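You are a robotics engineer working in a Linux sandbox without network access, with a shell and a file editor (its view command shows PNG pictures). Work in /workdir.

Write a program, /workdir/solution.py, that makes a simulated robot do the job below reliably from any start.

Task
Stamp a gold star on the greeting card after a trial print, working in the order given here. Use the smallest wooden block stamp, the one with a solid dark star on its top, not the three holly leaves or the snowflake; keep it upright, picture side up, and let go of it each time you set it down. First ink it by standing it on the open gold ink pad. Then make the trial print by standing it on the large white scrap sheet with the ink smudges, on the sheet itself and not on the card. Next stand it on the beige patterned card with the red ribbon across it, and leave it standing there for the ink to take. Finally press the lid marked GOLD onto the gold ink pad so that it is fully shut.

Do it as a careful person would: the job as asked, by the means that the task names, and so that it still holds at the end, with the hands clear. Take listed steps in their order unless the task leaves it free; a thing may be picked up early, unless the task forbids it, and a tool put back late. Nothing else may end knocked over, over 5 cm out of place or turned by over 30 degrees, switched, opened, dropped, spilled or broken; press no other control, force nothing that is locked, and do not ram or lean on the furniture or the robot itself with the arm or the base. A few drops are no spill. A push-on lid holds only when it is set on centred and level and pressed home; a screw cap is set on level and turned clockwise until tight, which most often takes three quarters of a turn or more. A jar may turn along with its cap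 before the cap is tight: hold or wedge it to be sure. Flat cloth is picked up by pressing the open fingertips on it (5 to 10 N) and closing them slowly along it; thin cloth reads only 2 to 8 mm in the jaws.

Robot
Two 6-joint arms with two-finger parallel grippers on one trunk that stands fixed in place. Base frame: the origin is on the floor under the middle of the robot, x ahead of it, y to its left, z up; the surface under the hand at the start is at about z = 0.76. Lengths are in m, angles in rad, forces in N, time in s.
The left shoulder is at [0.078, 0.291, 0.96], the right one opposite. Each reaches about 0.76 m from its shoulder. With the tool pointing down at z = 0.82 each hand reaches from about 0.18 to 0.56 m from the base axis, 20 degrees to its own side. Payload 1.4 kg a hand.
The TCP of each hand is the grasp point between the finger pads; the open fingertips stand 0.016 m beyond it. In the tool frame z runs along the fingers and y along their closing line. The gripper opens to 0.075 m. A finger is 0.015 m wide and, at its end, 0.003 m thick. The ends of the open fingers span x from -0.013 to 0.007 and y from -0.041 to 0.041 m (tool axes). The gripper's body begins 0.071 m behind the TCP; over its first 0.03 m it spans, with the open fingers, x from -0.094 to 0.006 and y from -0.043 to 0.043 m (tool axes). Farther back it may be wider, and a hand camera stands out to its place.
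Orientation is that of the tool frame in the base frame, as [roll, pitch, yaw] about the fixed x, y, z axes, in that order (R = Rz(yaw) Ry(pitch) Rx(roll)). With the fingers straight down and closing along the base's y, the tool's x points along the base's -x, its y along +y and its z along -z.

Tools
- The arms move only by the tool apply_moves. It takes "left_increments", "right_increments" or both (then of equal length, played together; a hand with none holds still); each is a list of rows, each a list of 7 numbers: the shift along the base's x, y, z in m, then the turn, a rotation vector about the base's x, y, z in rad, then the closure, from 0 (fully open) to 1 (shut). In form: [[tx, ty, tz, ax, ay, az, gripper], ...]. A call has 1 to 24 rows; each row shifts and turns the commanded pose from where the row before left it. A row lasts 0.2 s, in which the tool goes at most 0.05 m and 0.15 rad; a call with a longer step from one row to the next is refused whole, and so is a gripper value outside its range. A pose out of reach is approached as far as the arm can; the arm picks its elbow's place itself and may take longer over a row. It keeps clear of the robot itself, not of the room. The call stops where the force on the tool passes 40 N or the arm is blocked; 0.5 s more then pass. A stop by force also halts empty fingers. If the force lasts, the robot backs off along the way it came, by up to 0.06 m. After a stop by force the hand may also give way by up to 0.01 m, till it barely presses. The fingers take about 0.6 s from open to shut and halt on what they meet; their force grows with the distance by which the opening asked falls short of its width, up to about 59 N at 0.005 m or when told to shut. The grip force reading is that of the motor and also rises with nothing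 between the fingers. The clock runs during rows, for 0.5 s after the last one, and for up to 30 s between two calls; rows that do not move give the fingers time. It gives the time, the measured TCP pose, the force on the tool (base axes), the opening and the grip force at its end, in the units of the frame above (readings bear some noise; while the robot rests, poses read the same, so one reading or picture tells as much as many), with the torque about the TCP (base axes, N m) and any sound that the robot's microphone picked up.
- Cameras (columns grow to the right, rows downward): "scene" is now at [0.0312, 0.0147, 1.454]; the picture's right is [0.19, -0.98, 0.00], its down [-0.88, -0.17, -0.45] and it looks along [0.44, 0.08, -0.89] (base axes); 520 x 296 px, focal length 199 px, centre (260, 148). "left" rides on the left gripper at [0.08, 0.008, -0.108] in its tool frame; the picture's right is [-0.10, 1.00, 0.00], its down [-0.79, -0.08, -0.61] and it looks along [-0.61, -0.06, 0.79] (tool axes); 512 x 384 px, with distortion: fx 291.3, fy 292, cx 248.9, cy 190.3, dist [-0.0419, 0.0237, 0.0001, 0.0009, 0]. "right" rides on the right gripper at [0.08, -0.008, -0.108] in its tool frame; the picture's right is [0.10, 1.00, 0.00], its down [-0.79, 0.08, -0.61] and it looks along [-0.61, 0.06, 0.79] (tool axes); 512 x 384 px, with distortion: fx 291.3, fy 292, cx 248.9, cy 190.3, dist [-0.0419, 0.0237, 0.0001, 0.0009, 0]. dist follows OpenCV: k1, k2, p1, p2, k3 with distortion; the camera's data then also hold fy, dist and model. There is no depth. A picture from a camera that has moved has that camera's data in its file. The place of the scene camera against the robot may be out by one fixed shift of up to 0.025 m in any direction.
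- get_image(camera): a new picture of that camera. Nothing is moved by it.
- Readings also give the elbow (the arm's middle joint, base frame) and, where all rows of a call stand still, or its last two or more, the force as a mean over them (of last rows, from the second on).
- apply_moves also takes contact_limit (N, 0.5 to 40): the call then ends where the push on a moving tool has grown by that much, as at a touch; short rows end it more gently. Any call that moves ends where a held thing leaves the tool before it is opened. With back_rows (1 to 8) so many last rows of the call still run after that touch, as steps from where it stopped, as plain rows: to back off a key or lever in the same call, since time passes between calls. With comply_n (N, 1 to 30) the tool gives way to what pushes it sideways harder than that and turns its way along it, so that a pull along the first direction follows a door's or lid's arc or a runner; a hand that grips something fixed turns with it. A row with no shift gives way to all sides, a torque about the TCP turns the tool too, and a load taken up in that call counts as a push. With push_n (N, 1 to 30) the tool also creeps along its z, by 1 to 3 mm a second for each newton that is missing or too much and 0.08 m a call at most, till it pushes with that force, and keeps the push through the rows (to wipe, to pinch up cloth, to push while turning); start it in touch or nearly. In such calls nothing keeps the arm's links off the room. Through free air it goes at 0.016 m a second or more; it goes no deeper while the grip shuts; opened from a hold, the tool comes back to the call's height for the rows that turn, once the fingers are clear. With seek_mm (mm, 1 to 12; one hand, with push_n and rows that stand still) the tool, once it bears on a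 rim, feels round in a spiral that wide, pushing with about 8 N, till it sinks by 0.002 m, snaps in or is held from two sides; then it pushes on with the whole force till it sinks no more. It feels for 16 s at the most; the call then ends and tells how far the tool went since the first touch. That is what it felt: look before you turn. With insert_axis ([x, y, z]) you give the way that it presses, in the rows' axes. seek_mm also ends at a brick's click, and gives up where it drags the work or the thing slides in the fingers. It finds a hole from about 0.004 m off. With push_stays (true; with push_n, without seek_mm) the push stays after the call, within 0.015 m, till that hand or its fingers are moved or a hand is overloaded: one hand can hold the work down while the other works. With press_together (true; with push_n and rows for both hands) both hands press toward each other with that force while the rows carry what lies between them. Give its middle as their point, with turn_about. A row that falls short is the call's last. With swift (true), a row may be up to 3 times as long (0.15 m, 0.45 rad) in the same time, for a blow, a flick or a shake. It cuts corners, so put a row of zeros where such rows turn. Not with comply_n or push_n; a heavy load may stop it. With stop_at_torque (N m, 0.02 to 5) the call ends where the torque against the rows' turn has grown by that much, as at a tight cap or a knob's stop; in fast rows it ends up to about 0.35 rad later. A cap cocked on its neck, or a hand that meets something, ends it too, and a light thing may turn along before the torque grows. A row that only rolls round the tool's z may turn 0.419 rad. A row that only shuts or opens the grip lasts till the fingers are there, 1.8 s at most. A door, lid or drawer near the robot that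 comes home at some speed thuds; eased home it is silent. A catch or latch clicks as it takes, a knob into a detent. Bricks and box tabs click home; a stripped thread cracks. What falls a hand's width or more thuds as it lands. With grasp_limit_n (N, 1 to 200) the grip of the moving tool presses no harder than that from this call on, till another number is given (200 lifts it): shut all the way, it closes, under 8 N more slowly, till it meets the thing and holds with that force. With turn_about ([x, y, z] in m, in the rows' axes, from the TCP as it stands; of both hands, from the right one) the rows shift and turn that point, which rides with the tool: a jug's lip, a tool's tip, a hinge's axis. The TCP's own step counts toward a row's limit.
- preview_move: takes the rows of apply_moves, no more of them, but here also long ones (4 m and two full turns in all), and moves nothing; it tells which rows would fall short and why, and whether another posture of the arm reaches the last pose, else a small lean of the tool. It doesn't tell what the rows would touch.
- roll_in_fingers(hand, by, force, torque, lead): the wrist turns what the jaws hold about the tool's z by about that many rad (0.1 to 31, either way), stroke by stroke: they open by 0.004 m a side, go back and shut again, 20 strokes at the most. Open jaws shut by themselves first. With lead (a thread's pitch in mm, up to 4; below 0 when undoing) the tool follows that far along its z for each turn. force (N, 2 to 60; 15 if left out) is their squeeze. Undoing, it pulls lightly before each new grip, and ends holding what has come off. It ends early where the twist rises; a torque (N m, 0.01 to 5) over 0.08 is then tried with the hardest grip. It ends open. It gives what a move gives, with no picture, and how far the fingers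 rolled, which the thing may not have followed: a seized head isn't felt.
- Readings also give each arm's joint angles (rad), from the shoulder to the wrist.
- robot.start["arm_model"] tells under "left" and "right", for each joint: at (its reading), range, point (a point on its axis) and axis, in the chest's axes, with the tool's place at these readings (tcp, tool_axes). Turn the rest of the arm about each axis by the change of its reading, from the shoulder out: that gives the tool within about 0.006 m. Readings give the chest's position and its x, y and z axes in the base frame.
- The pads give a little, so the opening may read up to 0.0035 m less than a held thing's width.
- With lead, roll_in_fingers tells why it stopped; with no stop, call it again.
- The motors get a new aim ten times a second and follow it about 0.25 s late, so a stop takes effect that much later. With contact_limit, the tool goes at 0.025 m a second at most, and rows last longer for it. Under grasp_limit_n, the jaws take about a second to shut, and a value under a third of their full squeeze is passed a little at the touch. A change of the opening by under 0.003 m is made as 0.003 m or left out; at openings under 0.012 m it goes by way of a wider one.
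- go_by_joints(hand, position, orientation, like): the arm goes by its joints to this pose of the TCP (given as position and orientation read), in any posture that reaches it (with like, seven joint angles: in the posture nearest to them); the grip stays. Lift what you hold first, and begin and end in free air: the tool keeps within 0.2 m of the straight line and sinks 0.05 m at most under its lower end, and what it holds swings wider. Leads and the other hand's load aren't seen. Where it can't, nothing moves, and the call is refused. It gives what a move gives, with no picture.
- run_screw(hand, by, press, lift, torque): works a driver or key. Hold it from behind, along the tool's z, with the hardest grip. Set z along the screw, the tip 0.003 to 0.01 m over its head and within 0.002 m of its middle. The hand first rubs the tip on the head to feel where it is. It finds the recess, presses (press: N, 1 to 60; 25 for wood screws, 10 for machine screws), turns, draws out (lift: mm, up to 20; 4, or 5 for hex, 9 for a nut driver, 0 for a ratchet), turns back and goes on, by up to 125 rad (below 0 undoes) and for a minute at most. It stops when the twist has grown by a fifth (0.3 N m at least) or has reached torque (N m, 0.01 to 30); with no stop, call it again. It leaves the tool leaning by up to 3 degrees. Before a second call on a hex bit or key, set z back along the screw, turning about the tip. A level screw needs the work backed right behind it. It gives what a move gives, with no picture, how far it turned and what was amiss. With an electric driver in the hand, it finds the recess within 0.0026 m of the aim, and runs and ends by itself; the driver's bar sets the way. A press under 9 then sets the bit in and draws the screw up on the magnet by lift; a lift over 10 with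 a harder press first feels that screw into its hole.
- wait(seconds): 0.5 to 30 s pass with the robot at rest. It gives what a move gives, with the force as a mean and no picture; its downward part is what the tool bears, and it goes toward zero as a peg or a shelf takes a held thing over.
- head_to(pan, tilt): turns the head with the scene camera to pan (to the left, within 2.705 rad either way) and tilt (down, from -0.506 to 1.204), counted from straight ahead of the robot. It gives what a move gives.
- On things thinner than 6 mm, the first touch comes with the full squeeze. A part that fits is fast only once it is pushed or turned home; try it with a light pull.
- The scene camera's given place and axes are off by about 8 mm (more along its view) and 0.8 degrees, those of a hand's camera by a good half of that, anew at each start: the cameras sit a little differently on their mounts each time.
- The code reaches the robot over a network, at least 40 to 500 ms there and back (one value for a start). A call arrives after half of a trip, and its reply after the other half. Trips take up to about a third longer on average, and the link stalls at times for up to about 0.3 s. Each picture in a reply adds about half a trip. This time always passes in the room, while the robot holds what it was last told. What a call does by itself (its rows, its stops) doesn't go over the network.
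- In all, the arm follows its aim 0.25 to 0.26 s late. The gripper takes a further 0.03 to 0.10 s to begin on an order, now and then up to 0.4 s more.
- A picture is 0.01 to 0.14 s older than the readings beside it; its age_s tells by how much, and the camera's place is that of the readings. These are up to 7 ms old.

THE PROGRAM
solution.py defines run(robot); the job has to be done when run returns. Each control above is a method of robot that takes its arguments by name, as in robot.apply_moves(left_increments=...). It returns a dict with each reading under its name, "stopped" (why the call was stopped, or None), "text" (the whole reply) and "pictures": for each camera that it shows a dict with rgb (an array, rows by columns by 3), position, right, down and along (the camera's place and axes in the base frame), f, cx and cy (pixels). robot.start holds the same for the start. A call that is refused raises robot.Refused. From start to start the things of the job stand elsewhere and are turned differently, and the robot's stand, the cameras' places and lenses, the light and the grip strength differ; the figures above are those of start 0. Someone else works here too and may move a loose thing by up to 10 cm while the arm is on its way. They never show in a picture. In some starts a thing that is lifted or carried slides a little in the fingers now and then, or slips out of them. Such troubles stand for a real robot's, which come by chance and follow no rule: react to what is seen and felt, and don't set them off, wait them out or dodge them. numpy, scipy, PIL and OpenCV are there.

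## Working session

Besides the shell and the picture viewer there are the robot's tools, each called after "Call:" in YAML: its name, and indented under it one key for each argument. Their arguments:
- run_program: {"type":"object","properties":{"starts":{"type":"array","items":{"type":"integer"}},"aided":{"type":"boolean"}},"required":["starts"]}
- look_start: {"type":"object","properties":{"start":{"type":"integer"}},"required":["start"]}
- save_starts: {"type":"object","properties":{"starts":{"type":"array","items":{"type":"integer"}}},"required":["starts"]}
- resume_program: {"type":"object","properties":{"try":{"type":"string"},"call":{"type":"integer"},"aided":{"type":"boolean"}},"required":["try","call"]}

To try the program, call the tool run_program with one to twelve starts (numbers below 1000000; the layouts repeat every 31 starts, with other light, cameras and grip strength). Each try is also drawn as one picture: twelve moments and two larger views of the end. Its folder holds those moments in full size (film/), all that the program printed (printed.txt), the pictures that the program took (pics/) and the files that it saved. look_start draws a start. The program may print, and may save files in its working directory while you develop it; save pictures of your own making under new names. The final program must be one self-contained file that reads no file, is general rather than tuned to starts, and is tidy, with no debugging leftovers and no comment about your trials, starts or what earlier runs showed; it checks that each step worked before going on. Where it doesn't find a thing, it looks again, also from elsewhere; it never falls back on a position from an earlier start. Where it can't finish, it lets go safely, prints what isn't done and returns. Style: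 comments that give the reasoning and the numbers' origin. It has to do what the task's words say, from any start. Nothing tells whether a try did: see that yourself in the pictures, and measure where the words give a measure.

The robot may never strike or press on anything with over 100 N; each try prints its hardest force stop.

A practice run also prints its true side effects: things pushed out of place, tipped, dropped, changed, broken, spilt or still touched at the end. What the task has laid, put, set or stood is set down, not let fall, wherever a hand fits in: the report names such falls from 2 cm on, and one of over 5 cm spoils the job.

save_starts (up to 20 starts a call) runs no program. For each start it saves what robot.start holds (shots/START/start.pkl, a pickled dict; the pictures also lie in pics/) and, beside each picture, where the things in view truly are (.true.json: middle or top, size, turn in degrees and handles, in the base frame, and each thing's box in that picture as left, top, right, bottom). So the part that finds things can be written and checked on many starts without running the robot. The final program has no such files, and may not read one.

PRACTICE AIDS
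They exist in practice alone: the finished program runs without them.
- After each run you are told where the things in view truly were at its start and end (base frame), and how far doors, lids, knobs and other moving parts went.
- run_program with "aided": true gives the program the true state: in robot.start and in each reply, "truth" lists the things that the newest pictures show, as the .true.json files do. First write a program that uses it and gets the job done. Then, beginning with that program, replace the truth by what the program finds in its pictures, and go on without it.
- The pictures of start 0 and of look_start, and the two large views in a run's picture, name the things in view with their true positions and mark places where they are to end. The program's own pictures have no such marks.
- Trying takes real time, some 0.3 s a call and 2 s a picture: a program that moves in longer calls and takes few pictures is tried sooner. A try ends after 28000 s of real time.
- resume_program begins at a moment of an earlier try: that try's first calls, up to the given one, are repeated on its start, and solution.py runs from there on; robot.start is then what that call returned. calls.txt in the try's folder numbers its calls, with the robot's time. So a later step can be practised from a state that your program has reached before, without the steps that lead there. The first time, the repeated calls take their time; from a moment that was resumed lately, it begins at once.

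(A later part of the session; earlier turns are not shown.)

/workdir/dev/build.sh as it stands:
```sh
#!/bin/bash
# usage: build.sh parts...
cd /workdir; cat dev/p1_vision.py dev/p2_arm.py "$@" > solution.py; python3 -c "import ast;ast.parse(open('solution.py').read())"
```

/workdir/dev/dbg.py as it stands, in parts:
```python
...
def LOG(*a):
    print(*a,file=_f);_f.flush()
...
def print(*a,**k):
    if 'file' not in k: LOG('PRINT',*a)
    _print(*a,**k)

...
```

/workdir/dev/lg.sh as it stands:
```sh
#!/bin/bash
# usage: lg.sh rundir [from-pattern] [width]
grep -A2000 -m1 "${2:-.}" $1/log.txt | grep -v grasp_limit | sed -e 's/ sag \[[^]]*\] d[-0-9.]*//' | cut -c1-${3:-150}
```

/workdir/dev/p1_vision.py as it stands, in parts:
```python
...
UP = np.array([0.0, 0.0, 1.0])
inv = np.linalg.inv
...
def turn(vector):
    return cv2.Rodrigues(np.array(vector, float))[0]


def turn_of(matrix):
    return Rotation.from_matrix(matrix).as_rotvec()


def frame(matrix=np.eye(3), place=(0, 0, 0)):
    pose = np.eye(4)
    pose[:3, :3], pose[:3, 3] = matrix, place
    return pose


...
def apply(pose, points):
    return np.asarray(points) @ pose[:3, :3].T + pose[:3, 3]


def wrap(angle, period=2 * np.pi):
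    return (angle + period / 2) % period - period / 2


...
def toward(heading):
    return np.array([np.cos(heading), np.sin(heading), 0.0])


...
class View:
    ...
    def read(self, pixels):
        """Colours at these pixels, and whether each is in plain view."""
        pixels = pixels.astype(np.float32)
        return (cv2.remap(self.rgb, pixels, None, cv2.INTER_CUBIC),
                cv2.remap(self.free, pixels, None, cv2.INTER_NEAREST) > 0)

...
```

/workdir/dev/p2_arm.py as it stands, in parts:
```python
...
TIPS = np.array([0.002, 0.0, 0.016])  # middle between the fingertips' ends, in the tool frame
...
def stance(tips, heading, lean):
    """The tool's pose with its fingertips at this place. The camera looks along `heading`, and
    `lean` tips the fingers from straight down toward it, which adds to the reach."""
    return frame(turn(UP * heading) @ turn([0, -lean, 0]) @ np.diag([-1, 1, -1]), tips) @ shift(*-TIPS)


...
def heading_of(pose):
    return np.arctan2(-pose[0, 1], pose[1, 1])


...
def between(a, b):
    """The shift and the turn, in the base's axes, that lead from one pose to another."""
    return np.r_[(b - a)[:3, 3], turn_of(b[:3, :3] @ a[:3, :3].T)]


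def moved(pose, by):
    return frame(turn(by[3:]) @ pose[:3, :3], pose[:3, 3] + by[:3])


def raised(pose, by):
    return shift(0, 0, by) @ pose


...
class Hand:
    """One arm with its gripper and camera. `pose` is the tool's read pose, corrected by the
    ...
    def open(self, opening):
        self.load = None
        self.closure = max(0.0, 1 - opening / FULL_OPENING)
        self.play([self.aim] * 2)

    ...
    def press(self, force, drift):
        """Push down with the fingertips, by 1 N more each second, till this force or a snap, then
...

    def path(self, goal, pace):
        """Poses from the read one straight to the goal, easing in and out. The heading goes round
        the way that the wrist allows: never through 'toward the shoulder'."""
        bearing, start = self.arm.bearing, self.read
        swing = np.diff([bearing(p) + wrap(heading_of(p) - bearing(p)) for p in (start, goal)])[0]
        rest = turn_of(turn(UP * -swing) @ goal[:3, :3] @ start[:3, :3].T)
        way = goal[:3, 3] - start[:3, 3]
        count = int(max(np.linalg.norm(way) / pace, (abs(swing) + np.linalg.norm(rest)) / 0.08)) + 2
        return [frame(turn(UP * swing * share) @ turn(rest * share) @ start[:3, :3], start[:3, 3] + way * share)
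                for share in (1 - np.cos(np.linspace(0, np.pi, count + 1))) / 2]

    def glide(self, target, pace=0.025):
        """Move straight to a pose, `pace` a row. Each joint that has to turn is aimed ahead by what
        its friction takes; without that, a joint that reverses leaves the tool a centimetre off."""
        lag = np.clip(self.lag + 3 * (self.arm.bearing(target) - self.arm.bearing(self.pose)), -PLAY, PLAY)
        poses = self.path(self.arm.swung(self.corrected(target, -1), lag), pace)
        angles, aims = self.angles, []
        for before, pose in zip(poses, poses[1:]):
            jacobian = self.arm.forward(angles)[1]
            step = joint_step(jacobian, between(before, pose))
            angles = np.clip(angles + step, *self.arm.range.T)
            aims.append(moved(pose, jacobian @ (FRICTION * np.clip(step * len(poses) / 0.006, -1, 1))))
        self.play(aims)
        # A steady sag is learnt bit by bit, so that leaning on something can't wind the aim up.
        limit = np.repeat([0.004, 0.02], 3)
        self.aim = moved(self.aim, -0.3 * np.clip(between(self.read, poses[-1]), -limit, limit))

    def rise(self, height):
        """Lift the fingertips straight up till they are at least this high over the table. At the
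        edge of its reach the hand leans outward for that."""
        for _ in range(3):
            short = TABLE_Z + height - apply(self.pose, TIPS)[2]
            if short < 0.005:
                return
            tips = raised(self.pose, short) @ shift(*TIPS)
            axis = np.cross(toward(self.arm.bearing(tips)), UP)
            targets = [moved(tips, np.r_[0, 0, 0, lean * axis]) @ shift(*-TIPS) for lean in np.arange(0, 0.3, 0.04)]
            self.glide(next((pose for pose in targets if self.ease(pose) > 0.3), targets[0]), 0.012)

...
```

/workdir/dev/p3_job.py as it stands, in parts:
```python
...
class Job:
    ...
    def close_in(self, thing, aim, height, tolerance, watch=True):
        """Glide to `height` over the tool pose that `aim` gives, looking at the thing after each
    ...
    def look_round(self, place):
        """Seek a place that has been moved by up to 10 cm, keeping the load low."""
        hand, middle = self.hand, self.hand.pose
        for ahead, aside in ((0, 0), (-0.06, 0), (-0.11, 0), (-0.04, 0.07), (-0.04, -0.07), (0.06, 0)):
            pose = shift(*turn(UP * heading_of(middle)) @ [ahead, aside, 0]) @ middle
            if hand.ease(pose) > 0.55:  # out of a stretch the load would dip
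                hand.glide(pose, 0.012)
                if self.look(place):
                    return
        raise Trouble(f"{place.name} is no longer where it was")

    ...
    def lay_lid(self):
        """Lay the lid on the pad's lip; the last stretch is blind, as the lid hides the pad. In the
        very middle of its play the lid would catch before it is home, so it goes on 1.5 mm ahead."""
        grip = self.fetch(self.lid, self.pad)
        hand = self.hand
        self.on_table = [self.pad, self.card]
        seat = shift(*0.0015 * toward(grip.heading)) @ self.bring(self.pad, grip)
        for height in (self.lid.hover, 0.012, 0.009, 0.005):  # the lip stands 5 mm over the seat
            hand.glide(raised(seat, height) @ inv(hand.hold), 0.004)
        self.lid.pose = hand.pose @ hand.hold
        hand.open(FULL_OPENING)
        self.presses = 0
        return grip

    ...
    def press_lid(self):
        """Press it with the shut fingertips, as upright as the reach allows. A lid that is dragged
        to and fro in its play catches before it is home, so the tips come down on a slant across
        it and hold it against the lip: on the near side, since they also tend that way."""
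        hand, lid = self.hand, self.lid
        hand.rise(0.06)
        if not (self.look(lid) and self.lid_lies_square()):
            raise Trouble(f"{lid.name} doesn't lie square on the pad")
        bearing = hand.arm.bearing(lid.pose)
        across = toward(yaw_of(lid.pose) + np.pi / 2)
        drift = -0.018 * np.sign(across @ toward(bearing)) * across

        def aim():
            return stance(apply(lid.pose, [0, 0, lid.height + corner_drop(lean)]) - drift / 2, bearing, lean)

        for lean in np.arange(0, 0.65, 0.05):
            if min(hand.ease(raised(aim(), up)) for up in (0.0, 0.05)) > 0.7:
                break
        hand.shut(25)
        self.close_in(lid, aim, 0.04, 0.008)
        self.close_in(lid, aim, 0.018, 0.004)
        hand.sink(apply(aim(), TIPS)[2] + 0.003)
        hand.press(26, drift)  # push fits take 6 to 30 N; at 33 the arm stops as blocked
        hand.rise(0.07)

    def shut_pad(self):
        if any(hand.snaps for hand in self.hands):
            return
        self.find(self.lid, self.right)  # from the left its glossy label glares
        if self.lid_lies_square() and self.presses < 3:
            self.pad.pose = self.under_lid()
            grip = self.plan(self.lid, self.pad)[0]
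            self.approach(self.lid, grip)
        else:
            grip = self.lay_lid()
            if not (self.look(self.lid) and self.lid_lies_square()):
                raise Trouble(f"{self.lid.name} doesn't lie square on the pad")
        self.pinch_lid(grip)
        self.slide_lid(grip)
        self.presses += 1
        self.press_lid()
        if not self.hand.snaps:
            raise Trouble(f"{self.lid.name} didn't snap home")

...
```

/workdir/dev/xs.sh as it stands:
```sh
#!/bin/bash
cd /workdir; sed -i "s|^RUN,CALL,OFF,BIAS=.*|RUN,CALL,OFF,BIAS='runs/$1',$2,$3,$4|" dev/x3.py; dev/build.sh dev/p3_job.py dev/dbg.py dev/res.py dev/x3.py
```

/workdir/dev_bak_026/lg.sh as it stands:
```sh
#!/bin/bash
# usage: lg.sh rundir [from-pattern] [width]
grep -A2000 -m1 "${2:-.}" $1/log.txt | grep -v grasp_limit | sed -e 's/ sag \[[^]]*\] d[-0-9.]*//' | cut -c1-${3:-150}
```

```bash
cd /workdir; dev/lg.sh runs/039_start20 'PLAN the GOLD' 230 | grep -v '^ *TRUE' | head -90
```

```text
PLAN the GOLD lid -> the gold ink pad: right lean -0.15 take 89 set -76 fwd 0.010
 #125 r tips [368.6 -79.8  49.9] h89 OK Lid [369.2 -69.3 0.0 y89.5 t0.0] q[1.0, 1.0, 0.77, 0.68] 
  closed in 0.050 off [0.5 0.5 2.9]
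 #127 r tips [369.1 -80.   26.9] h89 OK Lid [368.4 -69.9 0.0 y89.3 t0.0] q[1.0, 1.0, 0.79, 0.68] 
  closed in 0.022 off [-0.8  0.1 -2.1]
  closed in 0.000 off [-0.6 -0.2 -1.3]
 #130 r tips [369.2 -79.8   2.9] h89 OK  load [369.3 -69.3 0.0 y89.3 t0.1] hold [-8.8  0.1 17.3] q[0.94, 0.76, 0.79, 0.68]
 #134 r tips [502.  -71.2  36.4] h-75 OK Pad [501.3 -57.6 -0.3 y104.3 t0.3] q[0.98, 0.33, 0.45, 0.59, 0.89, 1.0, 0.86] load [504.7 -80.7 26.5 y-75.5 t4.1] hold [-9.3  0.3 24.4] q[0.93, 0.86, 0.85, 0.7]
 #136 r tips [504.3 -68.9  48.4] h-76 OK Pad [501.1 -57.5 -0.2 y104.5 t0.4] q[1.0, 0.35, 0.47, 0.61, 0.89, 1.0, 0.87] load [507.1 -79.3 39.0 y-75.7 t0.3] hold [-9.4  0.2 24.6] q[0.92, 0.86, 0.84, 0.69]
  closed in 0.031 off [-0.5 -0.3 -1.3]
 #138 r tips [502.3 -70.   39.5] h-75 OK Pad [501.5 -57.7 -0.1 y104.5 t0.5] q[1.0, 0.36, 0.47, 0.59, 0.9, 1.0, 0.88] load [505.1 -80.3 30.2 y-75.5 t0.4] hold [-9.4  0.2 24.5] q[0.91, 0.86, 0.85, 0.69]
  closed in 0.026 off [2.  0.5 2.7]
DONE lay_lid
 #144 r tips [497.8 -49.9  20.5] h-75 OK Lid [500.7 -60.4 9.4 y-75.7 t1.8] q[1.0, 1.0, 0.82, 0.69] 
 #146 r tips [497.  -50.7  11.5] h-76 OK Lid [501.6 -60.0 10.5 y-75.6 t1.8] q[0.97, 0.86, 0.83, 0.69] 
  closed in 0.009 off [0.8 0.1 1.4]
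DONE pinch_lid
SLOPE 0.032 side -0.004
 #152 r tips [500.8 -49.4  15.2] h-76 OK Lid [501.5 -60.4 10.5 y-75.7 t1.7] q[0.95, 0.93, 0.84, 0.69] 
  closed in 0.000 off [-1.8 -1.3 -0.8]
DONE slide_lid
SLID
 #158 r tips [499.3 -40.7  57.4] h-75 OK Lid [501.0 -51.6 9.2 y-75.7 t0.4] q[1.0, 1.0, 0.75, 0.67] 
   #160 t=319.6 {} [501.4 -48.9 841.9] [1.5, 0.0, -0.5] 0.0 ['right hand out of reach, approached as far as the arm can: row 13 (row 13: joint 4 at its end (1 is at the shoulder); short by 0.007 m and 0.105 rad)']
PRINT Beginning again: the right arm fell short: out of reach.
DONE recover
 #164 r tips [500.7 -53.5 108.2] h30 OK Lid [501.9 -52.7 9.1 y-76.0 t0.4] q[1.0, 0.98, 0.77, 0.67] 
PLAN the GOLD lid -> the gold ink pad: right lean -0.30 take -76 set -76 fwd 0.000
   #165 t=336.8 {} [493.4 -60.4 863.8] [-2.9, -0.7, 0.9] 0.0199 ['right hand out of reach, approached as far as the arm can: row 18 (row 18: joint 4 at its end (1 is at the shoulder); short by 0.004 m and 0.052 rad)']
PRINT Beginning again: the right arm fell short: out of reach.
DONE recover
 #167 r tips [501.  -53.1 106.9] h29 OK Lid [502.2 -53.9 8.9 y-76.3 t0.5] q[1.0, 0.98, 0.76, 0.67] 
PLAN the GOLD lid -> the gold ink pad: right lean -0.30 take -76 set -76 fwd 0.025
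 #172 r tips [493.2 -31.   66. ] h-70 OK Lid [500.8 -52.2 9.4 y-75.8 t0.4] q[1.0, 1.0, 0.78, 0.68] 
 #174 r tips [493.  -29.5  64.5] h-70 OK Lid [501.1 -52.1 9.0 y-75.8 t0.4] q[1.0, 1.0, 0.78, 0.68] 
 #176 r tips [492.1 -28.6  61.8] h-70 OK Lid [500.9 -52.0 8.7 y-75.8 t0.6] q[1.0, 1.0, 0.78, 0.68] 
 #178 r tips [493.6 -29.   61.9] h-70 OK Lid [501.2 -52.1 8.7 y-75.8 t0.5] q[1.0, 1.0, 0.77, 0.68] 
 #180 r tips [494.1 -28.1  62.8] h-71 OK Lid [501.3 -52.2 9.0 y-75.8 t0.3] q[1.0, 1.0, 0.76, 0.68] 
 #182 r tips [494.6 -29.1  62.7] h-71 OK Lid [501.3 -51.8 8.8 y-75.8 t0.4] q[1.0, 1.0, 0.76, 0.68] 
  closed in 0.050 off [ 0.7  1.6 -0.3]
 #184 r tips [493.5 -28.2  34.2] h-72 OK Lid [500.9 -51.4 8.6 y-75.7 t0.4] q[1.0, 0.91, 0.75, 0.67] 
 #186 r tips [495.1 -26.8  33.6] h-72 OK Lid [501.2 -51.2 9.2 y-75.6 t0.5] q[1.0, 0.87, 0.74, 0.67] 
 #188 r tips [492.9 -27.6  34.7] h-72 OK Lid [500.8 -51.3 9.3 y-75.7 t0.5] q[1.0, 0.88, 0.75, 0.67] 
 #190 r tips [493.5 -27.7  34.9] h-73 OK Lid [501.2 -51.6 9.3 y-75.7 t0.5] q[1.0, 0.88, 0.75, 0.67] 
 #192 r tips [496.1 -27.3  37.8] h-73 OK Lid [501.3 -52.2 9.3 y-75.7 t0.5] q[1.0, 0.92, 0.74, 0.67] 
 #194 r tips [496.6 -26.4  39.6] h-73 OK Lid [500.8 -51.5 8.7 y-75.8 t0.7] q[1.0, 0.96, 0.74, 0.67] 
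 #196 r tips [496.6 -26.5  40. ] h-74 OK Lid [500.9 -51.7 9.2 y-75.7 t0.5] q[1.0, 0.96, 0.73, 0.67] 
  closed in 0.022 off [-1.9 -0.9 -5.2]
 #198 r tips [495.4 -27.1  10.1] h-74 OK Lid [501.1 -51.9 8.7 y-75.7 t0.5] q[1.0, 0.65, 0.69, 0.67] 
 #200 r tips [495.4 -27.7   7.8] h-75 OK Lid [501.8 -51.8 9.9 y-75.7 t0.4] q[1.0, 0.59, 0.67, 0.66] 
 #202 r tips [494.7 -27.7  10. ] h-75 OK Lid [501.3 -51.8 9.2 y-75.8 t0.6] q[1.0, 0.66, 0.68, 0.67] 
  closed in 0.009 off [1.7 0.4 2.3]
DONE pinch_lid
SLOPE 0.002 side 0.010
 #208 r tips [493.  -28.    6.2] h-75 OK Lid [502.5 -51.0 9.8 y-75.8 t0.2] q[1.0, 0.57, 0.64, 0.66] 
 #210 r tips [495.9 -28.4  11.8] h-76 OK Lid [502.1 -52.0 9.3 y-75.8 t0.7] q[1.0, 0.69, 0.67, 0.66] 
  closed in 0.000 off [0.1 0.6 2.1]
DONE slide_lid
SLID
 #217 r tips [494.3 -21.5  55.3] h-75 OK Lid [501.4 -45.2 10.4 y-75.5 t2.5] q[1.0, 1.0, 0.7, 0.66] 
   #219 t=421.1 {} [498.4 -29.5 836.6] [-0.8, -1.0, 0.0] 0.0 ['right hand out of reach, approached as far as the arm can: row 10 (row 10: joint 4 at its end (1 is at the shoulder); short by 0.003 m and 0.087 rad)']
PRINT Beginning again: the right arm fell short: out of reach.
DONE recover
   #224 t=429.6 {} [489.2 -36.3 852. ] [0.3, 1.4, 0.5] 0.0199 ['right hand out of reach, approached as far as the arm can: row 8 (row 8: joint 4 at its end (1 is at the shoulder); short by 0.003 m and 0.07 rad)']
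   #225 t=431.2 {} [485.7 -37.6 849.1] [-2.8, -1.3, -0.6] 0.0199 ['right hand out of reach, approached as far as the arm can: row 3 (row 3: joint 4 at its end (1 is at the shoulder); short by 0.008 m and 0.017 rad)']
   #226 t=433.6 {} [483.3 -40.6 859. ] [-5.0, -2.9, 1.8] 0.0199 ['right hand out of reach, approached as far as the arm can: row 7 (row 7: joint 4 at its end (1 is at the shoulder); short by 0.004 m and 0.07 rad)']
 #228 r tips [484.7 -56.6 146.2] h-21 OK Lid [503.1 -47.1 9.0 y-76.1 t3.3] q[1.0, 0.87, 0.75, 0.66] 
PLAN the GOLD lid -> the gold ink pad: right lean -0.30 take -76 set -76 fwd 0.010
   #229 t=443.3 {} [488.1 -52.  888.2] [7.6, 4.3, 0.9] 0.0199 ['right hand out of reach, approached as far as the arm can: row 10 (row 10: joint 4 at its end (1 is at the shoulder); short by 0.003 m and 0.035 rad)']
PRINT Beginning again: the right arm fell short: out of reach.
DONE recover
 #231 r tips [503.7 -49.4 108.4] h29 OK Lid [502.8 -47.9 9.5 y-76.1 t2.8] q[0.97, 0.98, 0.76, 0.67] 
PLAN the GOLD lid -> the gold ink pad: right lean -0.30 take -76 set -76 fwd 0.000
   #232 t=456.9 {} [495.9 -54.6 864.7] [3.6, 1.9, 0.4] 0.0199 ["right hand out of reach, approached as far as the arm can: row 14 (row 14: the arm can't take that pose from this posture; short by 0.004 m and 0.052 rad)"]
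PRINT Beginning again: the right arm fell short: out of reach.
DONE recover
 #234 r tips [503.4 -48.4 113.8] h29 OK Lid [502.5 -47.2 9.3 y-76.1 t2.8] q[0.98, 0.97, 0.76, 0.67] 
PLAN the GOLD lid -> the gold ink pad: right lean -0.30 take -76 set -76 fwd 0.025
   #235 t=468.7 {} [498.6 -44.2 883.9] [-6.9, -3.8, -0.7] 0.0199 ["right hand out of reach, approached as far as the arm can: row 13 (row 13: the arm can't take that pose from this posture; short by 0.004 m and 0.087 rad)"]
PRINT Beginning again: the right arm fell short: out of reach.
DONE recover
 #237 r tips [504.2 -52.3 101.5] h29 OK Lid [502.3 -47.9 9.6 y-76.0 t2.8] q[0.95, 0.99, 0.76, 0.67] 
PLAN the GOLD lid -> the gold ink pad: left lean 0.52 take -76 set -76 fwd 0.025
 #245 l tips [494.1 -20.   60.3] h-76 MISS Lid [502.3 -47.9 9.6 y-76.0 t2.8] q[0.64, 0.53] 
PRINT Beginning again: the GOLD lid is no longer where it was.
DONE recover
 #255 r tips [502.6 -49.3 110.3] h30 OK Lid [501.1 -45.7 8.9 y-75.8 t2.7] q[0.94, 0.98, 0.76, 0.67] 
PLAN the GOLD lid -> the gold ink pad: left lean 0.52 take -76 set -76 fwd 0.025
 #263 l tips [494.4 -19.9  66.2] h-76 OK Lid [518.9 -40.4 0.6 y-79.9 t5.2] q[0.9, 1.0, 0.15, 0.5] 
PRINT Beginning again: the GOLD lid is out of reach for this grip.
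```

```bash
cd /workdir; cp -r dev dev_bak_039 2>/dev/null; python3 - <<'E'
p='dev/p2_arm.py';s=open(p).read()
old=s[s.index('    def path(self, goal, pace):'):s.index('    def glide(self')]
new='''    def path(self, goal, pace):
        """Poses from the read one to the goal, easing in and out. The heading goes round the way
        that the wrist allows: never through 'toward the shoulder'. The fingers stand 44 mm off the
        wrist's axis, so a swing may lead out of reach; the path then bows toward the shoulder."""
        bearing, ease, start = self.arm.bearing, self.arm.ease, self.read
        swing = np.diff([bearing(p) + wrap(heading_of(p) - bearing(p)) for p in (start, goal)])[0]
        rest = turn_of(turn(UP * -swing) @ goal[:3, :3] @ start[:3, :3].T)
        way = goal[:3, 3] - start[:3, 3]

        def at(share, bow):
            place = start[:3, 3] + way * share - toward(bearing(goal)) * bow * np.sin(np.pi * share)
            return frame(turn(UP * swing * share) @ turn(rest * share) @ start[:3, :3], place)

        bow = 0.0
        if abs(swing) > 0.3:
            enough = 0.9 * min(0.6, ease(start), ease(goal))
            bow = max(np.arange(0, 0.085, 0.01),
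                      key=lambda bow: min(enough, *(ease(at(share, bow)) for share in (0.15, 0.3, 0.5, 0.7, 0.85))))
        count = int(max((np.linalg.norm(way) + bow) / pace, (abs(swing) + np.linalg.norm(rest)) / 0.08)) + 2
        return [at(share, bow) for share in (1 - np.cos(np.linspace(0, np.pi, count + 1))) / 2]

'''
s=s.replace(old,new)
old=s[s.index('        # A steady sag is learnt'):s.index('    def rise(self')]
new='''        # A steady sag is learnt bit by bit, so that leaning on something can't wind the aim up. A
        # turn of over 0.04 rad is no sag: the arm has cut the command short.
        off, limit = between(self.read, poses[-1]), np.repeat([0.004, 0.02], 3)
        cut = np.r_[0, 0, 0, off[3:] - np.clip(off[3:], -0.04, 0.04)]
        self.aim = moved(self.aim, -0.3 * np.clip(off, -limit, limit) - cut)

'''
s=s.replace(old,new)
s=s.replace('"""Move straight to a pose, `pace` a row.','"""Move to a pose, `pace` a row.')
open(p,'w').write(s)

p='dev/p3_job.py';s=open(p).read()
s=s.replace('''        for ahead, aside in ((0, 0), (-0.06, 0), (-0.11, 0), (-0.04, 0.07), (-0.04, -0.07), (0.06, 0)):''',
'''        for ahead, aside in ((0, 0), (0.012, 0), (-0.012, 0), (-0.06, 0), (-0.11, 0),
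                             (-0.04, 0.07), (-0.04, -0.07), (0.06, 0)):''')
s=s.replace('''        """Seek a place that has been moved by up to 10 cm, keeping the load low."""''',
'''        """Seek a place that the load hides, or that has been moved by up to 10 cm; the load stays low."""''')
s=s.replace('''        self.presses += 1
        self.press_lid()''','''        self.press_lid()''')
s=s.replace('''        hand.press(26, drift)''','''        self.presses += 1
        hand.press(26, drift)''')
s=s.replace('''        for height in (self.lid.hover, 0.012, 0.009, 0.005):  # the lip stands 5 mm over the seat
            hand.glide(raised(seat, height) @ inv(hand.hold), 0.004)
''','''        tool = seat @ inv(hand.hold)
        hand.glide(raised(tool, self.lid.hover), 0.004)
        self.close_in(self.pad, lambda: tool, 0.012, 0.002, watch=False)
        for height in (0.009, 0.005):  # the lip stands 5 mm over the seat
            hand.glide(raised(tool, height), 0.004)
''')
open(p,'w').write(s)
E
cat >> dev/dbg.py <<'E'
_gl=Hand.glide
def _gl1(h,t,pace=0.025):
    _gl(h,t,pace)
    if isinstance(h.load,Lid) and apply(t,TIPS)[2]<0.80:
        d=turn(UP*-heading_of(h.pose))@(apply(h.pose,TIPS)-apply(t,TIPS))*1000
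        LOG('    GL z%.1f res %s'%(apply(t,TIPS)[2]*1000-760,d))
Hand.glide=_gl1
E
dev/build.sh dev/p3_job.py dev/dbg.py; cat dev/rp.py | head -30
cat > dev/t_bow.py <<'E'
exec(open('dev/rp.py').read())
import time
r=types.SimpleNamespace(start=pickle.load(open('shots/20/start.pkl','rb')));j=Job(r);h=j.right
a=stance([0.4993,-0.0407,0.8174],np.radians(-75),-0.15)
for lean in np.arange(0,0.65,0.05):
    b=stance([0.501,-0.0516,0.76+0.021+0.04],h.arm.bearing(a),lean)
    if h.arm.ease(b)>0.7: break
for s,g in ((a,b),(b,a),(stance([0.5,-0.053,0.868],0.52,0.2),stance([0.5,-0.05,0.82],np.radians(-76),-0.3))):
    h.read=s;t=time.time();ps=h.path(g,0.012);dt=time.time()-t
    print(round(dt,2),len(ps),np.round([h.arm.ease(p) for p in ps],2).tolist(), 'bow',(ps[len(ps)//2][:3,3]-(s[:3,3]+g[:3,3])/2)*1000)
E
python3 dev/t_bow.py
```

```text
# offline replay of single looks: states(run), rebuild(run,st) -> job,wanted
import sys,json,pickle,types; sys.path.insert(0,'dev')
from pp import files
exec(''.join(open('dev/'+f).read() for f in ('p1_vision.py','p2_arm.py','p3_job.py')))
np.set_printoptions(precision=2,suppress=True,linewidth=170)
def P(p): return None if p is None else '[%.1f %.1f %.1f y%.1f t%.1f]'%(*(p[:3,3]*1000-[0,0,760]),np.degrees(yaw_of(p)),np.degrees(tilt_of(p)))
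def states(run):
    out={};f=open(run+'/states.pkl','rb')
    while True:
        try: s=pickle.load(f)
        except EOFError: return out
        out[s['n']]=s
def picture(run,n):
    f=files(run)[n];j=json.load(open(f[:-4]+'.json'));j['rgb']=cv2.imread(f)[...,::-1];return j
def rebuild(run,st):
    r=types.SimpleNamespace(start=pickle.load(open(run+'/start.pkl','rb')))
    r.get_image=lambda camera:{'pictures':{camera:picture(run,st['n'])}}
    j=Job(r);h=j.hand=getattr(j,st['side'])
    for k in ('read','sag','drop','mount','gauged','opening','hold'): setattr(h,k,st[k])
    h.lag=st.get('lag',0.0)
    h.load=getattr(j,st['load']) if st['load'] else None
    for k,v in st['poses'].items(): getattr(j,k).pose=v
    j.on_table=[getattr(j,k) for k in st['on_table']]
    return j,[getattr(j,k) for k in st['wanted']]
def draw(view,thing,pose,sc=2,im=None,col=(0,255,0)):
    if im is None:
        im=cv2.resize(np.clip(view.rgb*(0.6+0.4*view.free[...,None])*1.3,0,255).astype(np.uint8)[...,::-1],None,fx=sc,fy=sc,interpolation=cv2.INTER_CUBIC)
    for p in view.pixels(apply(pose,thing.edges(inv(pose)[:3,3])[:,:3])): cv2.circle(im,tuple(int(v) for v in (p+0.5)*sc),1,col,-1)
    return im
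0.25 30 [0.87, 0.87, 0.86, 0.85, 0.83, 0.81, 0.79, 0.77, 0.76, 0.74, 0.73, 0.73, 0.72, 0.72, 0.72, 0.73, 0.73, 0.73, 0.73, 0.73, 0.73, 0.73, 0.73, 0.72, 0.72, 0.72, 0.72, 0.72, 0.72, 0.72] bow [-26.05 -14.87   0.11]
0.25 30 [0.72, 0.72, 0.72, 0.72, 0.72, 0.72, 0.72, 0.73, 0.73, 0.73, 0.73, 0.73, 0.73, 0.73, 0.73, 0.72, 0.72, 0.72, 0.73, 0.73, 0.74, 0.76, 0.77, 0.79, 0.81, 0.83, 0.85, 0.86, 0.87, 0.87] bow [-25.85 -14.79  -0.11]
0.41 32 [0.47, 0.47, 0.47, 0.48, 0.49, 0.5, 0.51, 0.52, 0.54, 0.55, 0.57, 0.58, 0.6, 0.61, 0.63, 0.64, 0.65, 0.67, 0.69, 0.71, 0.73, 0.75, 0.78, 0.82, 0.85, 0.88, 0.91, 0.94, 0.96, 0.98, 0.99, 0.99] bow [-34.84 -19.34  -1.25]
```

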